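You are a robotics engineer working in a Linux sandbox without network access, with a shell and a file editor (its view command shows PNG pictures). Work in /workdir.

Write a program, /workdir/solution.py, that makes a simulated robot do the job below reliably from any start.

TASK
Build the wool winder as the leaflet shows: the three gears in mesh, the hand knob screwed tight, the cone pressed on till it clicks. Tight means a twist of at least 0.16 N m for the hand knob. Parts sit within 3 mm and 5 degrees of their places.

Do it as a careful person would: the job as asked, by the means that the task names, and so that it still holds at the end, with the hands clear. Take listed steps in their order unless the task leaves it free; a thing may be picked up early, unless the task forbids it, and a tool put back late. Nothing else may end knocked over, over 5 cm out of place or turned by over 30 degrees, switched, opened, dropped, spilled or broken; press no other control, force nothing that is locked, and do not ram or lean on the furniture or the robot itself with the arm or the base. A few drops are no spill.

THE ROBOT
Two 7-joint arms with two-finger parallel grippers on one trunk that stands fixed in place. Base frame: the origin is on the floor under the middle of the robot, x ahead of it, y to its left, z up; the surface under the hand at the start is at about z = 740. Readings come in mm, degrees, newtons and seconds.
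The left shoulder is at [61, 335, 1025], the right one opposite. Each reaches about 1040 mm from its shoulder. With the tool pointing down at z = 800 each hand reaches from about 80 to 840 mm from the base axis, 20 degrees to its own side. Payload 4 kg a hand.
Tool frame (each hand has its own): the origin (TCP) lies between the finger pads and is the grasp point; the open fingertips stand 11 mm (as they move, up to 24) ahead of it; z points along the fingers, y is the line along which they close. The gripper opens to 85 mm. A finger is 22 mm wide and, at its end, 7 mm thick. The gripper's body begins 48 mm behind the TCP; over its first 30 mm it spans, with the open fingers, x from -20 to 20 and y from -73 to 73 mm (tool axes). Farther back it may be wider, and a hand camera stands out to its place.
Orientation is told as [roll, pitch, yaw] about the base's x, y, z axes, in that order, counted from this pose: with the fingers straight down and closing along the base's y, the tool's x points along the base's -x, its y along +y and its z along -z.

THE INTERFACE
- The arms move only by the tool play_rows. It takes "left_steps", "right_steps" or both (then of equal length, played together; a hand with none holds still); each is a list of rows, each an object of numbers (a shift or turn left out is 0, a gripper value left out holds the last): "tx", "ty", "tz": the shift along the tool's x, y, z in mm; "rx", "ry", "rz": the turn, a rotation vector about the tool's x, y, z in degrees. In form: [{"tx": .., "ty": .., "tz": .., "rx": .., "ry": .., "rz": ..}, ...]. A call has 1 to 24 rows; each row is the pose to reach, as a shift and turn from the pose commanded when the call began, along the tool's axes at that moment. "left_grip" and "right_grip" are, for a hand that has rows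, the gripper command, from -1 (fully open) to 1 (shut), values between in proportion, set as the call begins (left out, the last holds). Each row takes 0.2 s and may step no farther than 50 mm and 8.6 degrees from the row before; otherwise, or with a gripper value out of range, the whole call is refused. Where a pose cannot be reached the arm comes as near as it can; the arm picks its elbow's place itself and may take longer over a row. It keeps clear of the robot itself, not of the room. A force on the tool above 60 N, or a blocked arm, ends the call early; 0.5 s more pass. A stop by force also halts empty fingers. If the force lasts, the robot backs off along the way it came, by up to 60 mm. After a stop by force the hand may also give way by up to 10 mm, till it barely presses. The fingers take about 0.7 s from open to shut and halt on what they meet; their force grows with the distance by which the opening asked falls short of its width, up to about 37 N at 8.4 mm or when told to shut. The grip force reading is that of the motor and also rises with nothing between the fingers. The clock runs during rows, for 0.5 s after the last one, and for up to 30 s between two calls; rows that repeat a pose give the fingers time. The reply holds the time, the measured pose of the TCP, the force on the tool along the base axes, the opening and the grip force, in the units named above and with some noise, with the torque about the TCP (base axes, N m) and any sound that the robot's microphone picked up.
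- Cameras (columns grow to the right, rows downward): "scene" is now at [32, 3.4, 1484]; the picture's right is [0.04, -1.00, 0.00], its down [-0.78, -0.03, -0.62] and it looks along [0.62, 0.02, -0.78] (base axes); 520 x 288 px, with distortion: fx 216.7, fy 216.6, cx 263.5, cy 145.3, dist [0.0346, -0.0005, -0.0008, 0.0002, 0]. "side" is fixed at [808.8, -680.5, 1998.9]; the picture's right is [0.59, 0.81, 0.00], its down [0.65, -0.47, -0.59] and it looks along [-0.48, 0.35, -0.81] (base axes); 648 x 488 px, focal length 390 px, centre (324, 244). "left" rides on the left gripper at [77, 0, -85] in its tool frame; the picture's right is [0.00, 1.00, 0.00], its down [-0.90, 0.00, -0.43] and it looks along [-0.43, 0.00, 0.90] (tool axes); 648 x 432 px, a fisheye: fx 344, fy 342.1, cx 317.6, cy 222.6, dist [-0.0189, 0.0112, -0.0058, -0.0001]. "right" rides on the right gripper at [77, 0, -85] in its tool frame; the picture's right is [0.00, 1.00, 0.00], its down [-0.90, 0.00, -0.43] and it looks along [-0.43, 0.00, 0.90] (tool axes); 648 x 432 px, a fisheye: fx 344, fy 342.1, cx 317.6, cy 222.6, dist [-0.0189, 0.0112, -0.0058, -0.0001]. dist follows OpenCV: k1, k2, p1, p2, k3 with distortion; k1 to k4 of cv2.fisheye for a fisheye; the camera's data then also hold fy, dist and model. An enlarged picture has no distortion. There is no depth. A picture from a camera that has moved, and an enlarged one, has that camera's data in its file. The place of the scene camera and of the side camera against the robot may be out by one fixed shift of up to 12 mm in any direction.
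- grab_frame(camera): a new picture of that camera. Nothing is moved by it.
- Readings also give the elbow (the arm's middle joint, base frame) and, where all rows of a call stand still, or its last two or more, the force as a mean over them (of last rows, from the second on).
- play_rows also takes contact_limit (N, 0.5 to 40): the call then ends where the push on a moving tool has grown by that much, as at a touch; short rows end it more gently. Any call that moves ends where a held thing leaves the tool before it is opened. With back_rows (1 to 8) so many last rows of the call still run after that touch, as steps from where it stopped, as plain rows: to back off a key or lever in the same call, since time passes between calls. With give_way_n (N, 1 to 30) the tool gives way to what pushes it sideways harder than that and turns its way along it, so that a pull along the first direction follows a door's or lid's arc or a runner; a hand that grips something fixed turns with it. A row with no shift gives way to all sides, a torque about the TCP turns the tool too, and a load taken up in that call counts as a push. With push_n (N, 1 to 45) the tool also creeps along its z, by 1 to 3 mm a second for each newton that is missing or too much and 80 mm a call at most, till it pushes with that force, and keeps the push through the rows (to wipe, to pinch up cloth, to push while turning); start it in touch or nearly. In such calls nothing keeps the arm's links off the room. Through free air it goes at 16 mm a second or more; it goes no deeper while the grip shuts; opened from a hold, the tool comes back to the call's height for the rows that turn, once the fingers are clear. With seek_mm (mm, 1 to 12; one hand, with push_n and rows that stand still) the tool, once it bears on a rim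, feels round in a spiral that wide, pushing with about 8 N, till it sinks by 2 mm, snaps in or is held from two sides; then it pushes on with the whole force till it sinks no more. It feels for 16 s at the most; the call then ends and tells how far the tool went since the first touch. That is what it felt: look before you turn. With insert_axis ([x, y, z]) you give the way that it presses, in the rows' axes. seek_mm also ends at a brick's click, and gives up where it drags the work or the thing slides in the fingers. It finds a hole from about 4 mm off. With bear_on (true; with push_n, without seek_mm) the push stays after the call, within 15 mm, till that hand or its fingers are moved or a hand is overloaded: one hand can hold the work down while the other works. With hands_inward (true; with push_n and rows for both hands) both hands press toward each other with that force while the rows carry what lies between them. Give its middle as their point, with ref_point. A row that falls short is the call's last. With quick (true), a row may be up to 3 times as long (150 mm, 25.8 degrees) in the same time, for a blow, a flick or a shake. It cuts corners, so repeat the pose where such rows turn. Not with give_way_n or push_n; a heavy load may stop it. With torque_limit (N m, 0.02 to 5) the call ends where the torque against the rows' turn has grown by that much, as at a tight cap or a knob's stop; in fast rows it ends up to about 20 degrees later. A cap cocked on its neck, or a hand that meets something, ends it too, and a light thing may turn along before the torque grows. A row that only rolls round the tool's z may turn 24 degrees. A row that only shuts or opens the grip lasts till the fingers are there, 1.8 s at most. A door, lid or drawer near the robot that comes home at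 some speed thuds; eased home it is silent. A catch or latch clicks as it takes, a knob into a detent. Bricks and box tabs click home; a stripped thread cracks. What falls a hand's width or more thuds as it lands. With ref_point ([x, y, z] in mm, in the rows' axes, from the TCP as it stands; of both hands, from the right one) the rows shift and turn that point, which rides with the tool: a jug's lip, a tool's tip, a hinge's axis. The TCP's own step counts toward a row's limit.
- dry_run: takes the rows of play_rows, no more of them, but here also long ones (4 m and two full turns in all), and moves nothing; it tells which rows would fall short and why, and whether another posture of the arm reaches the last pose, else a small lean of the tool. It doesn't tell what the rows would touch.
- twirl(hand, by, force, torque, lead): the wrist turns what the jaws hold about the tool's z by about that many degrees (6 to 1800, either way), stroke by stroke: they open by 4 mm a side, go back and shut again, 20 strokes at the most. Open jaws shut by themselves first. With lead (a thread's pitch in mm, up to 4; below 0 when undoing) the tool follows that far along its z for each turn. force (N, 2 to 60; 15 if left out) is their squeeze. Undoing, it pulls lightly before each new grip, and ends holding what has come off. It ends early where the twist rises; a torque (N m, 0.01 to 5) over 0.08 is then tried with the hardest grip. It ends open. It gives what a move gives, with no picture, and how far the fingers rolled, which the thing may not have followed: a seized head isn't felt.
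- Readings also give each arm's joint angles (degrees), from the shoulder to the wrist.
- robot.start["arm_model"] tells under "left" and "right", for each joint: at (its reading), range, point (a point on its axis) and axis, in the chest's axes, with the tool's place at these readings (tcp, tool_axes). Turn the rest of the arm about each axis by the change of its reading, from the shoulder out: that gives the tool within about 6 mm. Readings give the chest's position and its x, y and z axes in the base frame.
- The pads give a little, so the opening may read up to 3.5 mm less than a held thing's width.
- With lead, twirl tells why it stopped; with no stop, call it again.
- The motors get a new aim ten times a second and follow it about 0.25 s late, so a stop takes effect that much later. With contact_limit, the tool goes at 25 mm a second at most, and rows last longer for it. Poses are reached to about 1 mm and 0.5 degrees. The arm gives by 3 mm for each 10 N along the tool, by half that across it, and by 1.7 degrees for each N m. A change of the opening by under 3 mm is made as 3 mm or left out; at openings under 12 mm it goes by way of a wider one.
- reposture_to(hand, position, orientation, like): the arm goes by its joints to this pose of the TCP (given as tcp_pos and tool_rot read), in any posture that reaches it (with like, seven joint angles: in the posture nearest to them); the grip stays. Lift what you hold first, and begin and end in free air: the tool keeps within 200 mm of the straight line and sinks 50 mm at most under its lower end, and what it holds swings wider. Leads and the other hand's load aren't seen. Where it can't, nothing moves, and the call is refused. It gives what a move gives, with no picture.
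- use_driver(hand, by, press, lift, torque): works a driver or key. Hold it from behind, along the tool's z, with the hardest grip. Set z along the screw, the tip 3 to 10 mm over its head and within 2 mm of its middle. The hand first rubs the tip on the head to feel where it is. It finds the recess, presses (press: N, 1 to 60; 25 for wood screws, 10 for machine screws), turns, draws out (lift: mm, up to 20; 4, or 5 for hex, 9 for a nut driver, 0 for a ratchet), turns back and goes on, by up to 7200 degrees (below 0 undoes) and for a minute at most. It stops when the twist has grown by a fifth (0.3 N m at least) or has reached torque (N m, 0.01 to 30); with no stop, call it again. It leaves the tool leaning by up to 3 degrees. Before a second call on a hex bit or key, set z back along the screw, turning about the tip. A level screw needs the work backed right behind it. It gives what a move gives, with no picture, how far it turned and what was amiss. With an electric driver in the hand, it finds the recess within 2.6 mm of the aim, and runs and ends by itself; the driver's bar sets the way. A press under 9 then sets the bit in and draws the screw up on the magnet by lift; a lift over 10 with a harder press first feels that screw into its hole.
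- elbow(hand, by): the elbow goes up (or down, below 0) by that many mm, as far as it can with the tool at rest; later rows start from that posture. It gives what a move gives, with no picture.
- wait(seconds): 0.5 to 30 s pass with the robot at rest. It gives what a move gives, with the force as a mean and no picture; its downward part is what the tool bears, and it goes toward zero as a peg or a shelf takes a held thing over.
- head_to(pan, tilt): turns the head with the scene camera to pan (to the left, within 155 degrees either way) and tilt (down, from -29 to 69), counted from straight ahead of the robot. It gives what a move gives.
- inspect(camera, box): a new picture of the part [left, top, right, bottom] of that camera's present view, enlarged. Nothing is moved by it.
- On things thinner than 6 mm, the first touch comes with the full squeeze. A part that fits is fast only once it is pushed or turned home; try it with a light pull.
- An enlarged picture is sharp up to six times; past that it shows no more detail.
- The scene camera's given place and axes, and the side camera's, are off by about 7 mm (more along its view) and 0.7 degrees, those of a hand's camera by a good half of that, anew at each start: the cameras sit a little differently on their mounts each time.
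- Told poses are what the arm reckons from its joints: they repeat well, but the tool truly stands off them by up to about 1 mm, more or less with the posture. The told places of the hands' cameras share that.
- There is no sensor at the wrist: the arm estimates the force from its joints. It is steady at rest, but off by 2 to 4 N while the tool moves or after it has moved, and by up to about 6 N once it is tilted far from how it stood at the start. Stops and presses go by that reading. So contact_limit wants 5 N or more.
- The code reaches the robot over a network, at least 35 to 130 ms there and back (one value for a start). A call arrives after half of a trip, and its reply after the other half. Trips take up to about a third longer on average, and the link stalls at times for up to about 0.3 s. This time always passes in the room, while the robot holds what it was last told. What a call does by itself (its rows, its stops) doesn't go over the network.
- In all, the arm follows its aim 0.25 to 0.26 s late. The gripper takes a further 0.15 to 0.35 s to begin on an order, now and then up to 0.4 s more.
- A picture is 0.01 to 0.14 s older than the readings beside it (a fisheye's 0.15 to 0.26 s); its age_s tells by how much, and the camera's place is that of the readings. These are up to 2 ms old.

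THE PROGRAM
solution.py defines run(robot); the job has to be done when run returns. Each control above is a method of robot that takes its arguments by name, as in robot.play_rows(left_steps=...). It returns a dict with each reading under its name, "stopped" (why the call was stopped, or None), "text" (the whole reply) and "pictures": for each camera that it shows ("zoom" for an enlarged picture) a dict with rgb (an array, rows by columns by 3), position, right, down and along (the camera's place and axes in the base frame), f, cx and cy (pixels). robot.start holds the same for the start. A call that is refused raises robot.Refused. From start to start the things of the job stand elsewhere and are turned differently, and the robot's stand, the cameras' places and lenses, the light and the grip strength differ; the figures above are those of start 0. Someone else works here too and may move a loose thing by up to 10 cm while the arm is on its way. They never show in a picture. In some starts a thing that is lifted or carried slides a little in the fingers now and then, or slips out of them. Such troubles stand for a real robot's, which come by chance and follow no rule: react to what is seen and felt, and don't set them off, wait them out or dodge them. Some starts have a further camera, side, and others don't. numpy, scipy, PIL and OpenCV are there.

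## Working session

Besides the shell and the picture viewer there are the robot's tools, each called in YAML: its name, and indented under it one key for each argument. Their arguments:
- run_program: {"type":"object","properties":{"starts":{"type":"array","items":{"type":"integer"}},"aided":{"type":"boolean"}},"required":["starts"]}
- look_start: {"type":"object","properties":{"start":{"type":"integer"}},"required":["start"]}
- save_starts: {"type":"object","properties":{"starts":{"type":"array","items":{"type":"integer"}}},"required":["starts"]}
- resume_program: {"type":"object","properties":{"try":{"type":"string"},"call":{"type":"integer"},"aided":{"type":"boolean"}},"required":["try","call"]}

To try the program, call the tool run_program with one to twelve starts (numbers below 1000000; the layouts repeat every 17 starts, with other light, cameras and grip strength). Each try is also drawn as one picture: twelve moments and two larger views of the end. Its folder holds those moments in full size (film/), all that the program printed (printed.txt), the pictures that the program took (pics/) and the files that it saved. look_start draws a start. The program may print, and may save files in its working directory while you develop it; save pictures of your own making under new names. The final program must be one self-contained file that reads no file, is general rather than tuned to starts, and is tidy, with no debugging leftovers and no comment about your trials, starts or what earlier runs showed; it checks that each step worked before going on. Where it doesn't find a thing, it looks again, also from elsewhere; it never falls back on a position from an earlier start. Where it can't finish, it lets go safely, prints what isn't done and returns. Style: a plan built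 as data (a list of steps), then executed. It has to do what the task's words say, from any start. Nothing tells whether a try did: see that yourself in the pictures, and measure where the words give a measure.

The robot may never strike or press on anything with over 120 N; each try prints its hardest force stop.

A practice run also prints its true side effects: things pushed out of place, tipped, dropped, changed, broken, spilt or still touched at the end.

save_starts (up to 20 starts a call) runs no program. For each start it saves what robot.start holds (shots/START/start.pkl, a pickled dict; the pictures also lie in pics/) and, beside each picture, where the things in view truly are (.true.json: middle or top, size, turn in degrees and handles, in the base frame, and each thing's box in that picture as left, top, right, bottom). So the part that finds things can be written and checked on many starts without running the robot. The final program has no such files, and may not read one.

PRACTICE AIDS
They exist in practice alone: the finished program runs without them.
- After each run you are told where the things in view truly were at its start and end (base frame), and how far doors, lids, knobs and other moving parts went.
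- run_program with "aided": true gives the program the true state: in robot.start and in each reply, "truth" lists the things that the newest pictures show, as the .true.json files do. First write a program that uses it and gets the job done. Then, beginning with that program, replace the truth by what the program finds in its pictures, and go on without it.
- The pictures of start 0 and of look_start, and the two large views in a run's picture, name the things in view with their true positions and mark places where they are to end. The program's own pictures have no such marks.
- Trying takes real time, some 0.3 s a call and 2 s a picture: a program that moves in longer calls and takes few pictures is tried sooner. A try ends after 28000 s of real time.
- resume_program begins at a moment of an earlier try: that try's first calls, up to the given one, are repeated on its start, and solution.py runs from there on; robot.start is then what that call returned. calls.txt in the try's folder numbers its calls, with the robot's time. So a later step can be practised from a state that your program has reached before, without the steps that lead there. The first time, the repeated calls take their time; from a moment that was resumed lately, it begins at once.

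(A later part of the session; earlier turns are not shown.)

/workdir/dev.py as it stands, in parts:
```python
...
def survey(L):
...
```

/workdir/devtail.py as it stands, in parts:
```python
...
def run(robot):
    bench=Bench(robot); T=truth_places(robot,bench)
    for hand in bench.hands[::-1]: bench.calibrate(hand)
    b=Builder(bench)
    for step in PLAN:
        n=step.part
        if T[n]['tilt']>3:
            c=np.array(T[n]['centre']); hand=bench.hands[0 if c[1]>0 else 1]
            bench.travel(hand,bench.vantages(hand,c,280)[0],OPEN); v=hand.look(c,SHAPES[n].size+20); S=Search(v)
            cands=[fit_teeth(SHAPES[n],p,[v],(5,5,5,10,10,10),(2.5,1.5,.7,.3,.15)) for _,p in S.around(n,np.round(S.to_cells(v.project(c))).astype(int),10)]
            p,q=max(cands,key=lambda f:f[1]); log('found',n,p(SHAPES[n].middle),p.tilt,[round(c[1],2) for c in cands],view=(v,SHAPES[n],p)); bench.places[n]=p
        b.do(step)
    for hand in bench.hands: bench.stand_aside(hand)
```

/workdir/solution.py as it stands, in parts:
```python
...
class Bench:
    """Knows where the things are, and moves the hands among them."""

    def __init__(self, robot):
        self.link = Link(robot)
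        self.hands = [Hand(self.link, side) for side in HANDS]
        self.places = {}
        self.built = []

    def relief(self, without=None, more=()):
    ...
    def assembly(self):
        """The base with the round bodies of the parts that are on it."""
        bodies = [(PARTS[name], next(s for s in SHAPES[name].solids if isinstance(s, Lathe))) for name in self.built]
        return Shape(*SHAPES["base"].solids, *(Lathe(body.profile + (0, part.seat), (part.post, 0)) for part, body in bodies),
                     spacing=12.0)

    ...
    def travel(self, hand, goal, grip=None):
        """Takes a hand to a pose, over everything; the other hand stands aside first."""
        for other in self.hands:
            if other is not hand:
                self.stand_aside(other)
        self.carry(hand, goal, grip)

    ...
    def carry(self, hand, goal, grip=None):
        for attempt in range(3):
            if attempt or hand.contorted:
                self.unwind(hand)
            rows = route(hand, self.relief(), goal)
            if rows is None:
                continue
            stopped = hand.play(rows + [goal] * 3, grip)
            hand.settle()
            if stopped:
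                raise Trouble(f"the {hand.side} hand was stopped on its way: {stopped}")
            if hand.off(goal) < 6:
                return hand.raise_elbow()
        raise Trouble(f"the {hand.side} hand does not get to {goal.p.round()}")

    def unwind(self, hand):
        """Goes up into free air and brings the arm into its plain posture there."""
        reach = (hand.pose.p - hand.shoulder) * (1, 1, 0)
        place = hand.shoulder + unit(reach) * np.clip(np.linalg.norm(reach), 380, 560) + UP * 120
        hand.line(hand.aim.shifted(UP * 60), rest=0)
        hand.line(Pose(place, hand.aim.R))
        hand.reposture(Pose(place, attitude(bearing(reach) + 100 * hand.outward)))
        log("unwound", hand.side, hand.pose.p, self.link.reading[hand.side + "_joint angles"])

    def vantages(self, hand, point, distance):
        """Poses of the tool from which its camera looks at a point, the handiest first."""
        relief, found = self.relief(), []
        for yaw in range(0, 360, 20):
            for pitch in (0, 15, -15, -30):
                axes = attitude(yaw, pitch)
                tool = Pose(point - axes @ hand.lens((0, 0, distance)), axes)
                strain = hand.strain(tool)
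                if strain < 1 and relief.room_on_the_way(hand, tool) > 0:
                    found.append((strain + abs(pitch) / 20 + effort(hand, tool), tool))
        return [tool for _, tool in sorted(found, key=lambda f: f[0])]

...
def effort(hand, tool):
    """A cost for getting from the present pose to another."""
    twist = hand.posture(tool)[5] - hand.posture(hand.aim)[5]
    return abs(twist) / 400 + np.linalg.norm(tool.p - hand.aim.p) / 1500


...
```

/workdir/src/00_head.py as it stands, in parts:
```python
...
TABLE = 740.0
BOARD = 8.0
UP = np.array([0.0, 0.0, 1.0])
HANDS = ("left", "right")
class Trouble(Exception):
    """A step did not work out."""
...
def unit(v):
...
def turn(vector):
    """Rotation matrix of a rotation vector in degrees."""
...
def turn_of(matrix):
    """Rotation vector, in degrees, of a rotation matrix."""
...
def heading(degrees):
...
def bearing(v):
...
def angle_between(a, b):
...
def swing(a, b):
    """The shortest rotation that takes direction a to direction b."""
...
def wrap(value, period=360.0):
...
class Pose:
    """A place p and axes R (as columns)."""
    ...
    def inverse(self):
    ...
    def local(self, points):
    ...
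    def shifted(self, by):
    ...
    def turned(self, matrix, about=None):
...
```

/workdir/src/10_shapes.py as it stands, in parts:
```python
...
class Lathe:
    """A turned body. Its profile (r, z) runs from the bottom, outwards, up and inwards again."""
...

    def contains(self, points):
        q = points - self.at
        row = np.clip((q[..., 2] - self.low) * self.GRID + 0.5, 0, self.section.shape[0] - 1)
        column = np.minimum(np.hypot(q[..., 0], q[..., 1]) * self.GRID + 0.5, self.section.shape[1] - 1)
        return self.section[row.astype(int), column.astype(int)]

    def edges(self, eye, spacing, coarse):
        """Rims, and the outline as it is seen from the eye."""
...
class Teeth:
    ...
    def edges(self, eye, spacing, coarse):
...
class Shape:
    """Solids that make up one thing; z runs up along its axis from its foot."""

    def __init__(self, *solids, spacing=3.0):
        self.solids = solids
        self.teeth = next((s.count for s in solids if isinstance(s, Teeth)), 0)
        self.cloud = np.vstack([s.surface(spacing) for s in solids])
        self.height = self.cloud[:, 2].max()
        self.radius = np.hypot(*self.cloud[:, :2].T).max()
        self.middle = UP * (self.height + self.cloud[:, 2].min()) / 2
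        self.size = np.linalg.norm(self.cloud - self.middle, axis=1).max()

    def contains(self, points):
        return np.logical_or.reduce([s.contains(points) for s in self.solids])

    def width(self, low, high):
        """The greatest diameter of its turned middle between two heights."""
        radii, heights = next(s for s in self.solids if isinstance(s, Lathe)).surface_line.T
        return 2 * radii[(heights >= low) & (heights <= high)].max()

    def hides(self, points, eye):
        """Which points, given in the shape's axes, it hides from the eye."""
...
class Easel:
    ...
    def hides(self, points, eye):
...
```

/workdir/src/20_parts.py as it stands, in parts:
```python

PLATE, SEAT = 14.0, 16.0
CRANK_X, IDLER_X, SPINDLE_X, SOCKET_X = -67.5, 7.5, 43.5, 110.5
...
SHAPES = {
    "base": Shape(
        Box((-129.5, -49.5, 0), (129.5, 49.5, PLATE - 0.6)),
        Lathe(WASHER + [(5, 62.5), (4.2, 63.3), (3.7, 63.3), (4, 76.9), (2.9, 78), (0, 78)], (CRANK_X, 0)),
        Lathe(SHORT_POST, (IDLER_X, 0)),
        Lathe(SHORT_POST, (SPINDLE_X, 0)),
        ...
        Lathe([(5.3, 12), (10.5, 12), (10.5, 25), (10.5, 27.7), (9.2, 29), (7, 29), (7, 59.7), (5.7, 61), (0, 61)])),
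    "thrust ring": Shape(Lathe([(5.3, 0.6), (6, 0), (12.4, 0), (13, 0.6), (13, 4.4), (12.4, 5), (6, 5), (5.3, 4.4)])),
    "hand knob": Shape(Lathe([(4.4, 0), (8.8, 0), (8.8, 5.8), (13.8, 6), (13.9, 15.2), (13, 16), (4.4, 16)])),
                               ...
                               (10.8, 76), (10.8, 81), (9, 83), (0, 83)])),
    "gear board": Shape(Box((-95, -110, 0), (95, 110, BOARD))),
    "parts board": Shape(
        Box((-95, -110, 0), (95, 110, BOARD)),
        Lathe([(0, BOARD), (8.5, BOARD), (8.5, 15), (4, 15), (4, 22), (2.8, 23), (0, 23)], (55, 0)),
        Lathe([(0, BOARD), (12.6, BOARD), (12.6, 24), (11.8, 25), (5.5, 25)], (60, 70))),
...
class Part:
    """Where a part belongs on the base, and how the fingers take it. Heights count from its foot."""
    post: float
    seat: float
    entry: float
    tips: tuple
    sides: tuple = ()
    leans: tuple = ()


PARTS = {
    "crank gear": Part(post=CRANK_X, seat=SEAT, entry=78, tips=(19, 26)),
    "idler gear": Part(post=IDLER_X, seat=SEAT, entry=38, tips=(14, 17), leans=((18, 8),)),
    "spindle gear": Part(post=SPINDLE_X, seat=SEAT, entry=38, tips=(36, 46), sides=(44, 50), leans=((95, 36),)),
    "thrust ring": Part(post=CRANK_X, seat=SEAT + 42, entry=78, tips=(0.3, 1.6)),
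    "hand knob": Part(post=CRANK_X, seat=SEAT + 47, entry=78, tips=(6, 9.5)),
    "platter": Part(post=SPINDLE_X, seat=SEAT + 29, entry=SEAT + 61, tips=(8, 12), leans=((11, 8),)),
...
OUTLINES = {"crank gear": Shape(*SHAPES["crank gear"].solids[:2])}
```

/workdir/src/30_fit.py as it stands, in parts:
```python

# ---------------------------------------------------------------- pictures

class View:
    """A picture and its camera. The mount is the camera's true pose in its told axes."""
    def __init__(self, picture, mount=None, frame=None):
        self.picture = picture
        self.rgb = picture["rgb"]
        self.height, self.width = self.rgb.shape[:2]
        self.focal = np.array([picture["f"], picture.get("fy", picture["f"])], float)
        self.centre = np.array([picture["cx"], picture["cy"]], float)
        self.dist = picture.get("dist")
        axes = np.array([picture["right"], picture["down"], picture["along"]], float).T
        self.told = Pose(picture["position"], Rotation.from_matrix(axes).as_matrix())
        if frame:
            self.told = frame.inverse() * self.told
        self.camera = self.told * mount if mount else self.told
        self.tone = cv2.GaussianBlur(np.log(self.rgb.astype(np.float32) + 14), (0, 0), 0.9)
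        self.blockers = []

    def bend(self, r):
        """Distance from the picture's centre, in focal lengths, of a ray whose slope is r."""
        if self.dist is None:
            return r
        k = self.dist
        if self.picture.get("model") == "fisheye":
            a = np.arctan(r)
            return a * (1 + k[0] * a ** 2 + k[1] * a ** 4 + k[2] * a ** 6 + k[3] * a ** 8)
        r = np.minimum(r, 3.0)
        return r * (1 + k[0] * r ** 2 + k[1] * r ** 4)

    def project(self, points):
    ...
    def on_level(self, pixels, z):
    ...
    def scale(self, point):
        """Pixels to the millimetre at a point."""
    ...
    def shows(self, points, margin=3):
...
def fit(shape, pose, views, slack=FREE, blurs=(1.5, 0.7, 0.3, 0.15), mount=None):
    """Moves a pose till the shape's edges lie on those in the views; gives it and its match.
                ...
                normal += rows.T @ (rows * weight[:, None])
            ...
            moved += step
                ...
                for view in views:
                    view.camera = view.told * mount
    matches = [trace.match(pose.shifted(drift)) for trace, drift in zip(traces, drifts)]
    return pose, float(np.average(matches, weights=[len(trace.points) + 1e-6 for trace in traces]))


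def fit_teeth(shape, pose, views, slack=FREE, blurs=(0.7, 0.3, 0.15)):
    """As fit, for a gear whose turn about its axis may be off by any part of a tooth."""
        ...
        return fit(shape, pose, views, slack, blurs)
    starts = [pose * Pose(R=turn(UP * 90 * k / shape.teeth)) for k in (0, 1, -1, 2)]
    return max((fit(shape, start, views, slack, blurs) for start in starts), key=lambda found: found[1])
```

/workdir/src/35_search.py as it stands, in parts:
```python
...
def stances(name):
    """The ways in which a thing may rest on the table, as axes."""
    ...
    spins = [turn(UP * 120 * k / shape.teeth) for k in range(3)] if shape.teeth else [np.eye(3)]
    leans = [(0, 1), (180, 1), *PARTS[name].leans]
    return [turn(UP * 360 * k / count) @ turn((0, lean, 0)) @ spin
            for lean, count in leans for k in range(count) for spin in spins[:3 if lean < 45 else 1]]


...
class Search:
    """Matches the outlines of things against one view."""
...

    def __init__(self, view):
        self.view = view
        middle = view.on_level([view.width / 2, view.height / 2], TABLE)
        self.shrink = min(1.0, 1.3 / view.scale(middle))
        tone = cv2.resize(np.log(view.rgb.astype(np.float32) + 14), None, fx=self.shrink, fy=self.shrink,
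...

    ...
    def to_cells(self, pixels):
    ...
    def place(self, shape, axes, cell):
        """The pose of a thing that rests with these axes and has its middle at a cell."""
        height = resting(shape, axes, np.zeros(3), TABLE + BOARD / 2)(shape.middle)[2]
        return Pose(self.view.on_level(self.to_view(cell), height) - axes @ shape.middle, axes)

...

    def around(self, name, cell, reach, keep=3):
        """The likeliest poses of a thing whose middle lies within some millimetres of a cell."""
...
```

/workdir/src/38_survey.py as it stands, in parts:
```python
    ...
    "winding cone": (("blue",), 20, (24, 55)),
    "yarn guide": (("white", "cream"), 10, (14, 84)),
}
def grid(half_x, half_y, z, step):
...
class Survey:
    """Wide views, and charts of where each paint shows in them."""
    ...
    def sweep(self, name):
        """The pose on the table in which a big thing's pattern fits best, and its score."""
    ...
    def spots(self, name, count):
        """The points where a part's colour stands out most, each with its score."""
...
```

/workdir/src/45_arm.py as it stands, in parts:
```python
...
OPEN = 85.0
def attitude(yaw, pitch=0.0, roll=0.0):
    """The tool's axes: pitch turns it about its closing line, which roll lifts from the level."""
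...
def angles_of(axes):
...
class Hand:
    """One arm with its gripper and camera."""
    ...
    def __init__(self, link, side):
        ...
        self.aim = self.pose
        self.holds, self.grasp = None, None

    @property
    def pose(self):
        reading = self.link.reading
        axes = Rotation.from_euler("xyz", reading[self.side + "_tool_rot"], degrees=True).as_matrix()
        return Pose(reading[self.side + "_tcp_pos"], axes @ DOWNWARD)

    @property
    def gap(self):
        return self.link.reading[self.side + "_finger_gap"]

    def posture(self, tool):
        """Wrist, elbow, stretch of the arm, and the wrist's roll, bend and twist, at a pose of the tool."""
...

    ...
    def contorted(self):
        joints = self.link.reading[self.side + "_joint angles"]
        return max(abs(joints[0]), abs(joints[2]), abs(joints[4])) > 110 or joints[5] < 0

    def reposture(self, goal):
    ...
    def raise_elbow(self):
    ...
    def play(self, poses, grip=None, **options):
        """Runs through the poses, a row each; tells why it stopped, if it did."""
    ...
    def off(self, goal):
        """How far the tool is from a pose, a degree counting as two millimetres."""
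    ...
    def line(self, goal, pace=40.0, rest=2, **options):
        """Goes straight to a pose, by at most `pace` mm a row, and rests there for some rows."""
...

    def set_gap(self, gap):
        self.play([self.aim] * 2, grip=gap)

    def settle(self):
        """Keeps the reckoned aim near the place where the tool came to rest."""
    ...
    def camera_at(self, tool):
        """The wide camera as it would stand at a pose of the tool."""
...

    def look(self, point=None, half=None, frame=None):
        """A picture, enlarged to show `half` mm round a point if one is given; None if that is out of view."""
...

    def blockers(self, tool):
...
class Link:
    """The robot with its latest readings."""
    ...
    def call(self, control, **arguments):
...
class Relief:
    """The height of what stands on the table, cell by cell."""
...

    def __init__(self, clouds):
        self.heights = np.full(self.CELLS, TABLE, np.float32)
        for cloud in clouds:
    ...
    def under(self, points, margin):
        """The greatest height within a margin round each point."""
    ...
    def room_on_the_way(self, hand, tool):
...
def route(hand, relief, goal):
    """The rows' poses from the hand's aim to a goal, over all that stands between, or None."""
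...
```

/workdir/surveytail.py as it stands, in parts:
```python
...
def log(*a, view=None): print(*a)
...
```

View /workdir/v/a.png

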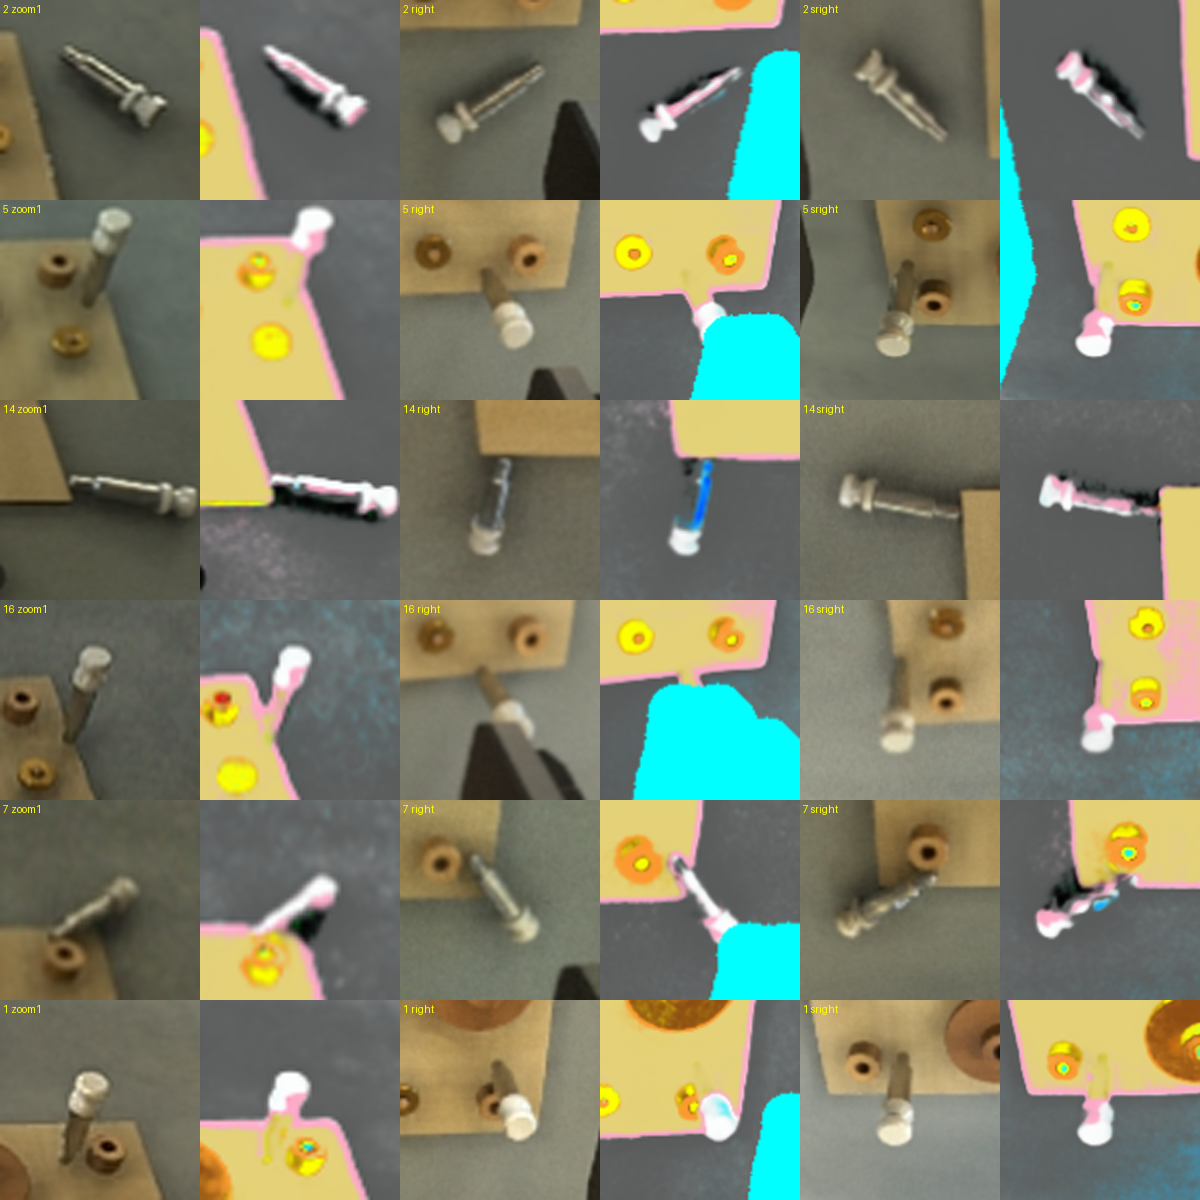

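```bash
cd /workdir && python3 - <<'EOF'
p='src/38_survey.py'; s=open(p).read()
s=s.replace('"yarn guide": (("white", "cream"), 10, (14, 84)),','"yarn guide": (("white",), 11, (14, 82)),')
open(p,'w').write(s)

p='src/10_shapes.py'; s=open(p).read()
s=s.replace('''    """Solids that make up one thing; z runs up along its axis from its foot."""

    def __init__(self, *solids, spacing=3.0):
        self.solids = solids
''','''    """Solids that make up one thing; z runs up along its axis from its foot. Veils only hide edges."""

    def __init__(self, *solids, veils=(), spacing=3.0):
        self.solids, self.veils = solids, tuple(veils)
''')
s=s.replace("for s in self.solids])\n\n    def width","for s in self.solids + self.veils])\n\n    def width")
s=s.replace('''        radii, heights = next(s for s in self.solids if isinstance(s, Lathe)).surface_line.T
''','''        radii, heights = self.body.surface_line.T
''')
s=s.replace('''    def contains(self, points):
        return np.logical_or''','''    @property
    def body(self):
        return next(s for s in self.solids if isinstance(s, Lathe))

    def contains(self, points):
        return np.logical_or''')
open(p,'w').write(s)

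p='src/20_parts.py'; s=open(p).read()
s=s.replace('''    """Where a part belongs on the base, and how the fingers take it. Heights count from its foot."""
    post: float
    seat: float
    entry: float
    tips: tuple
    sides: tuple = ()
    leans: tuple = ()
''','''    """Where a part belongs on the base, and how the fingers take it."""
    post: float         # the place of its axis along the base
    seat: float         # the height of its foot when it is home
    entry: float        # the height of its foot when it meets its post
    tips: tuple         # heights above its foot for the fingertips, in a grip from above
    sides: tuple = ()   # heights above its foot for a grip from the side
    leans: tuple = ()   # tilts at which it may rest, each with the number of directions to try
    rest: float = 0.0   # how far above its seat it stops till it is screwed or pressed home
''')
s=s.replace('Part(post=CRANK_X, seat=SEAT + 47, entry=78, tips=(6, 9.5))','Part(post=CRANK_X, seat=SEAT + 48, entry=78, tips=(5, 9.5), leans=((20, 8), (68, 16)), rest=7.5)')
s=s.replace('tips=(0.3, 1.6))','tips=(0.3, 1.6), leans=((20, 8),))')
s=s.replace('tips=(19, 26))','tips=(19, 26), leans=((8, 6),))')
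open(p,'w').write(s)

p='src/35_search.py'; s=open(p).read()
s=s.replace('''    leans = [(0, 1), (180, 1), *PARTS[name].leans]
''','''    leans = [(0, 1), *PARTS[name].leans] + [(180, 1)] * (name != "thrust ring")
''')
s=s.replace('''    def __init__(self, view):
        self.view = view
        middle = view.on_level([view.width / 2, view.height / 2], TABLE)
''','''    def __init__(self, view, floor):
        self.view, self.floor = view, floor
        middle = view.on_level([view.width / 2, view.height / 2], floor)
''')
s=s.replace("np.zeros(3), TABLE + BOARD / 2)","np.zeros(3), self.floor)")
old=s[s.index("    def around"):]
s=s.replace(old,'''    def around(self, name, point, reach, keep=4):
        """The likeliest poses of a thing whose middle lies within some millimetres of a point."""
        shape = OUTLINES.get(name, SHAPES[name])
        cell = np.round(self.to_cells(self.view.project(point))).astype(int)
        found = []
        for axes in stances(name):
            score, slide = self.slide(shape, self.place(shape, axes, cell), math.ceil(reach * self.shrink * self.view.scale(point)))
            found.append((score, axes, cell + slide))
        kept = []
        for _, axes, middle in sorted(found, key=lambda f: -f[0]):
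            if len(kept) < 2 * keep and all(angle_between(axes[:, 2], other.axis) > 14 for _, other in kept):
                score, slide = self.slide(shape, self.place(shape, axes, middle), 4, keep=200)
                kept.append((score, self.place(shape, axes, middle + slide)))
        return [pose for _, pose in sorted(kept, key=lambda f: -f[0])[:keep]]


def turn_to_handle(pose, view):
    """The crank gear's pose, turned by whole teeth so that its red handle lies where the view shows it."""
    gear = SHAPES["crank gear"]
    handle = gear.solids[2].at + np.outer(np.arange(22, 42, 4), UP)

    def redness(turned):
        tone = cv2.remap(view.tone, view.project(turned(handle)).astype(np.float32)[None], None, cv2.INTER_LINEAR)[0]
        return np.mean(tone[:, 0] + tone[:, 2] - 2 * tone[:, 1])

    turns = [pose * Pose(R=turn(UP * 360 * k / gear.teeth)) for k in range(gear.teeth)]
    reds = np.array([redness(turned) for turned in turns])
    return turns[int(np.argmax(np.roll(reds, 1) + 1.5 * reds + np.roll(reds, -1)))]


def identify(name, view, point, reach, floor):
    """The pose of a part near a point in a view, and its match."""
    shape, best = OUTLINES.get(name, SHAPES[name]), (-math.inf, None, 0.0)
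    for start in Search(view, floor).around(name, point, reach):
        pose, match = fit_teeth(shape, start, [view], (5, 5, 5, 12, 12, 12), (2.2, 1.4, 0.7, 0.3, 0.15))
        evidence = (match - 0.25) * len(shape.edges(pose.local(view.camera.p), 2.5)[0]) ** 0.5
        log("  cand", name, pose(shape.middle), pose.tilt, match, evidence)
        if evidence > best[0]:
            best = (evidence, pose, match)
    _, pose, match = best
    return (turn_to_handle(pose, view) if name == "crank gear" else pose), match
''')
open(p,'w').write(s)

p='src/30_fit.py'; s=open(p).read()
s=s.replace('''    starts = [pose * Pose(R=turn(UP * 90 * k / shape.teeth)) for k in (0, 1, -1, 2)]
    return max((fit(shape, start, views, slack, blurs) for start in starts), key=lambda found: found[1])''','''    pose, match = fit(shape, pose, views, slack, blurs)
    if match > 0.68:
        return pose, match
    starts = [pose * Pose(R=turn(UP * 90 * k / shape.teeth)) for k in (1, -1, 2)]
    return max([(pose, match)] + [fit(shape, start, views, slack, blurs[-4:]) for start in starts], key=lambda found: found[1])''')
open(p,'w').write(s)

p='src/45_arm.py'; s=open(p).read()
s=s.replace('''    def __init__(self, clouds):
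        self.heights = np.full(self.CELLS, TABLE, np.float32)''','''    def __init__(self, clouds, floor):
        self.heights = np.full(self.CELLS, floor, np.float32)''')
s=s.replace('''        self.holds, self.grasp = None, None
''','''        self.holds, self.grasp, self.width = None, None, 0.0
''')
s=s.replace('''    def posture(self, tool):''','''    @property
    def force(self):
        return np.array(self.link.reading[self.side + "_contact_force"])

    @property
    def down(self):
        """The way down, in the tool's axes."""
        return (-UP @ self.aim.R).tolist()

    def posture(self, tool):''')
s=s.replace('''    def set_gap(self, gap):
        self.play([self.aim] * 2, grip=gap)
''','''    def rise(self, by, pace=15.0, **options):
        return self.line(self.aim.shifted(UP * by), pace, **options)

    def set_gap(self, gap):
        self.play([self.aim] * 3, grip=min(gap, OPEN))

    def twirl(self, **arguments):
        reply = self.link.call("twirl", hand=self.side, **arguments)
        self.aim = self.pose
        return reply["stopped"] or ""
''')
open(p,'w').write(s)
EOF
cat > src/60_bench.py <<'EOF'


# ---------------------------------------------------------------- what stands where

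ABOVE_PARTS, ABOVE_ALL = TABLE + 100, TABLE + 280


class Bench:
    """Knows where the things are, and moves the hands among them."""

    def __init__(self, robot):
        self.link = Link(robot)
        self.hands = [Hand(self.link, side) for side in HANDS]
        self.places = {}
        self.built = []

    def hand_with(self, name):
        return next((hand for hand in self.hands if hand.holds == name), None)

    def relief(self, without=None, more=(), floor=TABLE):
        """The leaflet, which is only known roughly, is given a margin."""
        things = [(name, pose) for name, pose in self.places.items() if name != without] + list(more)
        if "leaflet" in self.places:
            things += [("leaflet", self.places["leaflet"].shifted(18 * heading(a))) for a in (0, 90, 180, 270)]
        return Relief((pose(SHAPES[name].cloud) for name, pose in things), floor if "leaflet" in self.places else ABOVE_ALL)

    def assembly(self):
        """The base with the round bodies of the parts that are on it."""
        def seated(name, profile):
            return Lathe(np.add(profile, (0, PARTS[name].seat)), (PARTS[name].post, 0))

        discs = [seated(name, [(0, 0), (r, 0), (r, 11.5), (0, 11.5)])
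                 for name in self.built if SHAPES[name].teeth for r in [SHAPES[name].radius]]
        return Shape(*SHAPES["base"].solids, *(seated(name, SHAPES[name].body.profile) for name in self.built),
                     veils=discs, spacing=12.0)

    def seat_of(self, name, yaw=0.0):
        return self.places["base"] * Pose((PARTS[name].post, 0, PARTS[name].seat), turn(UP * yaw))

    def put_base(self, pose):
        for name in self.built:
            self.places[name] = pose * self.places["base"].inverse() * self.places[name]
        self.places["base"] = pose

    def travel(self, hand, goal, grip=None, floor=TABLE):
        """Takes a hand to a pose, over everything; the other hand stands aside first."""
        for other in self.hands:
            if other is not hand:
                self.stand_aside(other)
        self.carry(hand, goal, None if hand.holds else grip, floor)

    def stand_aside(self, hand):
        aside = Pose((400, 490 * hand.outward, 1110), attitude(100 * hand.outward))
        if hand.off(aside) > 20:
            self.carry(hand, aside, None, ABOVE_PARTS)

    def carry(self, hand, goal, grip, floor):
        for attempt in range(3):
            if attempt or hand.contorted:
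                self.unwind(hand)
            rows = route(hand, self.relief(floor=floor), goal)
            if rows is None:
                log("NO ROUTE", hand.side, hand.aim.p, angles_of(hand.aim.R), goal.p, angles_of(goal.R))
                continue
            stopped = hand.play(rows + [goal] * 3, grip)
            hand.settle()
            if stopped:
                raise Trouble(f"the {hand.side} hand was stopped on its way: {stopped}")
            if hand.off(goal) < 6:
                hand.raise_elbow()
                return
            log("SHORT", hand.side, goal.p, hand.off(goal), self.link.reading[hand.side + "_joint angles"], [(k, v) for k, v in self.link.reading.items() if "reach" in k])
        raise Trouble(f"the {hand.side} hand does not get to {goal.p.round()}")

    def unwind(self, hand):
        """Goes up into free air and brings the arm into its plain posture there."""
        reach = (hand.pose.p - hand.shoulder) * (1, 1, 0)
        place = hand.shoulder + unit(reach) * np.clip(np.linalg.norm(reach), 380, 540) + UP * 130
        hand.rise(70, pace=30, rest=0)
        hand.line(Pose(place, hand.aim.R), pace=30)
        hand.reposture(Pose(place, attitude(bearing(reach) + 100 * hand.outward)))
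        log("unwound", hand.side, hand.pose.p, self.link.reading[hand.side + "_joint angles"])

    def vantages(self, hand, point, distance):
        """Poses of the tool from which its camera looks at a point, the handiest first."""
        relief, found = self.relief(floor=ABOVE_PARTS), []
        sight = turn((-6, 0, 0)).T @ UP
        for yaw in range(0, 360, 20):
            for pitch in (0, 15, -15, 30, -30):
                axes = attitude(yaw, pitch)
                tool = Pose(point - axes @ hand.lens(sight * distance), axes)
                strain, eye = hand.strain(tool), (tool * hand.lens).p
                if strain < 1 and relief.room_on_the_way(hand, tool) > 0 and not self.behind_leaflet(point, eye):
                    found.append((strain + abs(angle_between(eye - point, UP) - 18) / 15 + effort(hand, tool), tool))
        return sorted(found, key=lambda f: f[0])

    def behind_leaflet(self, point, eye):
        easel = self.places.get("leaflet")
        return easel is not None and SHAPES["leaflet"].hides(easel.local(point[None]), easel.local(eye))[0]


def effort(hand, tool):
    """A cost for getting from the present pose to another."""
    twist = hand.posture(tool)[5] - hand.posture(hand.aim)[5]
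    return abs(twist) / 400 + np.linalg.norm(tool.p - hand.aim.p) / 1500
EOF
cat > src/65_finder.py <<'EOF'


# ---------------------------------------------------------------- finding things

SURE = 0.42
LOOKOUTS = [[(560, 0), (480, 380), (480, -380)], [(760, 280), (760, -280), (400, 130), (400, -130)]]


class Finder:
    """Finds the things on the table: by colour from afar, then by their edges from near by."""

    def __init__(self, bench):
        self.bench = bench
        self.survey = None
        self.close_views = {}

    def find_everything(self):
        bench = self.bench
        first_views = [hand.first_view() for hand in bench.hands]
        for hand in bench.hands:
            hand.line(Pose(np.r_[hand.aim.p[:2], max(hand.aim.p[2], 1110)], hand.aim.R))
        views = first_views + self.overview()
        bench.places["leaflet"] = self.outline("leaflet", Survey(views), (12, 8, 5, 3))
        self.survey = self.survey_of(views)
        bench.places["base"] = self.outline("base", self.survey, (6, 4, 2.5, 1.5))
        for hand in bench.hands[::-1]:
            self.calibrate(hand)
        for view in views:
            view.remount()
        self.survey = self.survey_of(views)
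        for name in ("gear board", "parts board"):
            bench.places[name] = self.outline(name, self.survey, (5, 3, 2, 1.2))
        for name in PARTS:
            self.try_spots(name, self.survey)

    def overview(self):
        """Views of the whole table, from each hand and from the head."""
        bench, views = self.bench, []
        for hand in bench.hands:
            bench.travel(hand, Pose((560, 150 * hand.outward, 1110), attitude(90 * hand.outward)), OPEN, ABOVE_PARTS)
            views.append(hand.look())
        bench.stand_aside(bench.hands[-1])
        wide = View(bench.link.robot.grab_frame(camera="scene")["pictures"]["scene"])
        for y in (260, -260):
            u, v = np.clip(wide.project(np.array([600, y, TABLE])), (110, 61), (wide.width - 110, wide.height - 61))
            box = [round(u - 110), round(v - 61), round(u + 110), round(v + 61)]
            views.append(View(bench.link.robot.inspect(camera="scene", box=box)["pictures"]["zoom"]))
        return views + [wide]

    def survey_of(self, views):
        for view in views:
            view.blockers = view.blockers[:2] + [(SHAPES["leaflet"], self.bench.places["leaflet"])]
        return Survey(views)

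    def outline(self, name, survey, blurs):
        """The pose of a big thing."""
        rough, score = survey.sweep(name)
        near = [view for view in survey.views if view.mount is not None]
        pose, match = fit(SHAPES[name], rough, near, (8, 8, 0.01, 0.001, 0.001, 3), blurs)
        log("outline", name, score, rough.p, pose.p, pose.yaw, match)
        return pose

    def calibrate(self, hand):
        """Learns how a hand's camera really sits, from the base as it shows while the wrist turns."""
        bench, shape = self.bench, SHAPES["base"]
        for _ in range(3):
            base = bench.places["base"]
            relief, place = bench.relief(floor=ABOVE_PARTS), base((10, 0, 185))
            for _ in range(30):
                middle = bearing(place - hand.shoulder)
                tools = [Pose(place, attitude(middle + 180 + side)) for side in (-130, -45, 45, 130)]
                if all(hand.strain(tool, 0.8) < 1 and relief.room_on_the_way(hand, tool) > 0 for tool in tools):
                    break
                place = place + 15 * unit((hand.shoulder - place) * (1, 1, 0))
            views = []
            for tool in tools if effort(hand, tools[0]) < effort(hand, tools[-1]) else tools[::-1]:
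                bench.travel(hand, tool, OPEN, ABOVE_PARTS)
                views.append(hand.look(base((15, 0, 20)), 125))
            pose, match = fit(shape, base, [view for view in views if view], (10, 10, 0.01, 0.001, 0.001, 3),
                              (5, 3.5, 2.5, 1.5, 0.7, 0.3, 0.15), hand.mount)
            log("calibrate", hand.side, pose.p, pose.yaw, match, hand.mount.p, turn_of(hand.mount.R))
            if match > 0.22:
                bench.put_base(pose)
                return
            hand.mount.p, hand.mount.R = np.zeros(3), np.eye(3)
            bench.put_base(self.outline("base", self.survey_of(self.overview()), (6, 4, 2.5, 1.5)))
        raise Trouble("the base was not found")

    def find_base(self, hand):
        """Finds the base anew when it is not where it was."""
        bench = self.bench
        views = []
        for _, tool in bench.vantages(hand, bench.places["base"].p, 360)[:1]:
            bench.travel(hand, tool, OPEN, ABOVE_PARTS)
            views.append(hand.look())
        rough, _ = self.survey_of(views + self.head_views()).sweep("base")
        starts = [rough, rough.turned(turn(UP * 180))]
        pose, match = max((fit(bench.assembly(), start, views, (10, 10, 0.01, 0.001, 0.001, 3), (6, 4, 2.5, 1.5, 0.7))
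                           for start in starts), key=lambda f: f[1] - 0.1 * abs(wrap(f[0].yaw - bench.places["base"].yaw)) / 180)
        log("find base", pose.p, pose.yaw, match)
        bench.put_base(pose)

    def head_views(self):
        return []

    def find(self, name, near):
        """Looks for a part where it was last seen, then over the whole table, then from other places."""
        self.bench.places.pop(name, None)
        rounds = [lambda: self.views_over([near[:2]])] * (near is not None) + [self.overview]
        rounds += [lambda places=places: self.views_over(places) for places in LOOKOUTS]
        for count, take_views in enumerate(rounds):
            views = take_views()
            if views and self.try_spots(name, self.survey_of(views), afresh=count > 1):
                return
        raise Trouble(f"the {name} was not found")

    def views_over(self, places):
        hands = (self.bring_eye(np.array([x, y, TABLE]), 360, afresh=True) for x, y in places)
        return [hand.look() for hand in hands if hand]

    def bring_eye(self, point, distance, afresh):
        """A hand whose camera sees a point well, moved there if need be; None if neither gets there."""
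        bench = self.bench
        around = point + np.array([45 * heading(a) for a in range(0, 360, 45)])
        for hand in bench.hands:
            view = hand.camera_at(hand.pose)
            view.blockers = hand.blockers(hand.pose)
            sight = view.camera.p - point
            if (not afresh and 200 < np.linalg.norm(sight) < distance + 80 and 8 < angle_between(sight, UP) < 32
                    and view.shows(around, 25).all()):
                return hand
        ways = [(cost - point[1] * hand.outward / 300, hand, tool)
                for hand in bench.hands for cost, tool in bench.vantages(hand, point, distance)[:1]]
        if not ways:
            return None
        _, hand, tool = min(ways, key=lambda way: way[0])
        bench.travel(hand, tool, OPEN, ABOVE_PARTS)
        return hand

    def try_spots(self, name, survey, afresh=False):
        """Examines the spots that have a part's colour, the likeliest first, till one is the part."""
        bench, shape = self.bench, SHAPES[name]
        taken = [pose(SHAPES[other].middle) for other, pose in bench.places.items() if other in PARTS]
        taken += [bench.seat_of(other).p for other in PARTS if other != name]
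        relief = bench.relief()

        def promise(spot):
            score, point = spot
            crowded = min(np.linalg.norm((point - other)[:2]) for other in taken) < 16
            return score * (0.3 if crowded else 1) * (0.2 if relief.under(point, 2) > ABOVE_PARTS + 60 else 1)

        reach = 0.7 * shape.size + 10
        for score, point in sorted(survey.spots(name, 12), key=promise, reverse=True)[:4]:
            hand = self.bring_eye(point, 290, afresh)
            view = hand and hand.look(point, shape.size + 0.8 * reach)
            if not view:
                continue
            floor = float(np.median(relief.under(point * (1, 1, 0) + grid(20, 20, 0, 10), 0)))
            pose, match = identify(name, view, point, reach, min(floor + 2, ABOVE_PARTS))
            log("spot", name, score, point, pose(shape.middle), pose.tilt, match, view=(view, shape, pose))
            if match > SURE:
                bench.places[name], self.close_views[name] = pose, view
                return True
        return False

    def confirm(self, name, hand):
        """Makes a part's pose exact with a view from close above; tells whether it is still there."""
        shape, before = SHAPES[name], self.bench.places[name]
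        view = hand.look(before(shape.middle), shape.size + 10)
        if view is None:
            return False
        pose, match = fit_teeth(shape, before, [view], (4, 4, 3, 4, 4, 6), (2.0, 1.2, 0.7, 0.3, 0.15))
        if match < SURE - 0.05:
            log("gone", name, match, view=(view, shape, pose))
            return False
        if name in self.close_views:
            both, shared = fit(shape, pose, [view, self.close_views[name]], (3, 3, 3, 3, 3, 3), (1.0, 0.6, 0.3, 0.15))
            pose = both if shared > 0.85 * match else pose
        raw = pose
        for floor in (TABLE, TABLE + BOARD, TABLE + PEG if name == "thrust ring" else 0):
            if pose.tilt < 3 and abs(pose.p[2] - floor) < 2.2:
                level = Pose(np.r_[pose.p[:2], floor], swing(pose.axis, UP) @ pose.R)
                pose, match = fit(shape, level, [view], (3, 3, 0.05, 0.05, 0.05, 3), (1.0, 0.6, 0.3, 0.15))
        log("confirm", name, pose.p, pose.tilt, pose.p - before.p, raw.p[2] - pose.p[2], match, view=(view, shape, pose))
        self.bench.places[name], self.close_views[name] = pose, view
        return True
EOF
python3 - <<'EOF'
p='/workdir/src/30_fit.py'; s=open(p).read()
s=s.replace('''        self.camera = self.told * mount if mount else self.told
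''','''        self.mount = mount
        self.remount()
''')
s=s.replace('''    def bend(self, r):''','''    def remount(self):
        self.camera = self.told * self.mount if self.mount else self.told

    def bend(self, r):''')
s=s.replace("                    view.camera = view.told * mount\n","                    view.remount()\n")
open(p,'w').write(s)
p='/workdir/src/45_arm.py'; s=open(p).read()
s=s.replace('''    def look(self, point=None''','''    def first_view(self):
        view = View(self.wide, self.mount)
        view.blockers = self.blockers(self.pose)
        return view

    def look(self, point=None''')
open(p,'w').write(s)
p='/workdir/src/20_parts.py'; s=open(p).read()
s=s.replace("PLATE, SEAT = 14.0, 16.0","PLATE, SEAT, PEG = 14.0, 16.0, 15.0").replace("(8.5, 15), (4, 15)","(8.5, PEG), (4, PEG)")
open(p,'w').write(s)
EOF
```

```text
(no output)
```

```bash
cd /workdir; ls -la . src; wc -l src/*.py; cat build.sh devtail.py
```

```text
.:
total 55648
drwxr-xr-x  9 agent agent     4096 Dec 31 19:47 .
drwxr-xr-x 22 root  root      4096 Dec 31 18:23 ..
drwxr-xr-x  2 agent agent     4096 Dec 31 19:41 __pycache__
-rwxr-xr-x  1 agent agent      102 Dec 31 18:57 build.sh
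-rw-r--r--  1 agent agent  2912669 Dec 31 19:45 colours.pkl
-rw-r--r--  1 agent agent     6236 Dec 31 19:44 dev.py
-rw-r--r--  1 agent agent     1995 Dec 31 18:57 devtail.py
-rw-r--r--  1 agent agent 44109512 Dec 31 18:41 geo0.pkl
-rw-r--r--  1 agent agent  9772525 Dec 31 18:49 hand0.pkl
-rw-r--r--  1 agent agent     1823 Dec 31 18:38 lib0.py
-rw-r--r--  1 agent agent    40693 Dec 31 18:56 local.pkl
-rw-r--r--  1 agent agent      773 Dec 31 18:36 mont.py
-rw-r--r--  1 agent agent      437 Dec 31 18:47 mount0.pkl
drwxr-xr-x  2 agent agent     4096 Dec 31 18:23 pics
drwxr-xr-x 29 agent agent     4096 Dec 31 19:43 runs
drwxr-xr-x 19 agent agent     4096 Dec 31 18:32 shots
-rw-r--r--  1 agent agent    60587 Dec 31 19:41 solution.py
drwxr-xr-x  2 agent agent     4096 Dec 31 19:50 src
drwxr-xr-x  3 agent agent     4096 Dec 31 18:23 start0
-rw-r--r--  1 agent agent      610 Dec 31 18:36 survey.py
-rw-r--r--  1 agent agent     1186 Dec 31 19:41 surveytail.py
-rw-r--r--  1 agent agent     1411 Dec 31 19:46 t.py
-rw-r--r--  1 agent agent      674 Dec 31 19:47 t2.py
drwxr-xr-x  2 agent agent     4096 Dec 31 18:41 v

src:
total 108
drwxr-xr-x 2 agent agent  4096 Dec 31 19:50 .
drwxr-xr-x 9 agent agent  4096 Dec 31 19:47 ..
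-rw-r--r-- 1 agent agent  2543 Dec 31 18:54 00_head.py
-rw-r--r-- 1 agent agent 10187 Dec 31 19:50 10_shapes.py
-rw-r--r-- 1 agent agent  3964 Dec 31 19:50 20_parts.py
-rw-r--r-- 1 agent agent  9145 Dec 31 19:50 30_fit.py
-rw-r--r-- 1 agent agent  6049 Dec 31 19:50 35_search.py
-rw-r--r-- 1 agent agent  7738 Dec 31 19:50 38_survey.py
-rw-r--r-- 1 agent agent 13227 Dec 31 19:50 45_arm.py
-rw-r--r-- 1 agent agent  5096 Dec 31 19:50 60_bench.py
-rw-r--r-- 1 agent agent  9612 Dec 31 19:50 65_finder.py
-rw-r--r-- 1 agent agent  3750 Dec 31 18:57 70_grasp.py
-rw-r--r-- 1 agent agent  9842 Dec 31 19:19 80_build.py
   99 src/00_head.py
  196 src/10_shapes.py
   60 src/20_parts.py
  183 src/30_fit.py
  108 src/35_search.py
  150 src/38_survey.py
  290 src/45_arm.py
  105 src/60_bench.py
  186 src/65_finder.py
   81 src/70_grasp.py
  193 src/80_build.py
 1651 total
#!/bin/sh
cd /workdir; cat src/*.py ${1:-devtail.py} > solution.py; python3 -m py_compile solution.py

import pickle, traceback, os
from PIL import Image
np.set_printoptions(precision=2, suppress=True, linewidth=170)
_n=[0]; _views=[]
def log(*a, view=None):
    _n[0]+=1
    print('#%d'%_n[0], *[round(float(x),2) if isinstance(x,(float,np.floating)) else x for x in a], flush=True)
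    if view is not None and view[0] is not None:
        v,shape,pose=view
        im=(255*(v.rgb/255.)**.7).astype(np.uint8).copy()
        P=pose(shape.edges(pose.local(v.camera.p),1.5)[0]); P=P[v.shows(P)]
        for u,w in v.project(P): cv2.circle(im,(int(u*16),int(w*16)),12,(255,0,255),-1,cv2.LINE_AA,4)
        Image.fromarray(im).save('o%03d_%s.jpg'%(_n[0],str(a[0]).replace(' ','_')),quality=85)
NAME={'winder base':'base','large crank gear':'crank gear','winder parts board':'parts board','wool winder leaflet':'leaflet'}
def truth_places(robot,bench):
    T={NAME.get(t['name'],t['name']):t for t in robot.start['truth']}
    for n in ('base','gear board','parts board','leaflet'):
        if n in T: bench.places[n]=Pose(np.r_[T[n]['centre'][:2],TABLE],turn(UP*T[n]['yaw']))
    for n in PARTS:
        bench.places[n]=Pose(np.r_[T[n]['centre'][:2],T[n]['foot_top_z'][0]],turn(UP*T[n]['yaw']))
    return T
def run(robot):
    bench=Bench(robot); T=truth_places(robot,bench)
    for hand in bench.hands[::-1]: bench.calibrate(hand)
    b=Builder(bench)
    for step in PLAN:
        n=step.part
        if T[n]['tilt']>3:
            c=np.array(T[n]['centre']); hand=bench.hands[0 if c[1]>0 else 1]
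            bench.travel(hand,bench.vantages(hand,c,280)[0],OPEN); v=hand.look(c,SHAPES[n].size+20); S=Search(v)
            cands=[fit_teeth(SHAPES[n],p,[v],(5,5,5,10,10,10),(2.5,1.5,.7,.3,.15)) for _,p in S.around(n,np.round(S.to_cells(v.project(c))).astype(int),10)]
            p,q=max(cands,key=lambda f:f[1]); log('found',n,p(SHAPES[n].middle),p.tilt,[round(c[1],2) for c in cands],view=(v,SHAPES[n],p)); bench.places[n]=p
        b.do(step)
    for hand in bench.hands: bench.stand_aside(hand)
```

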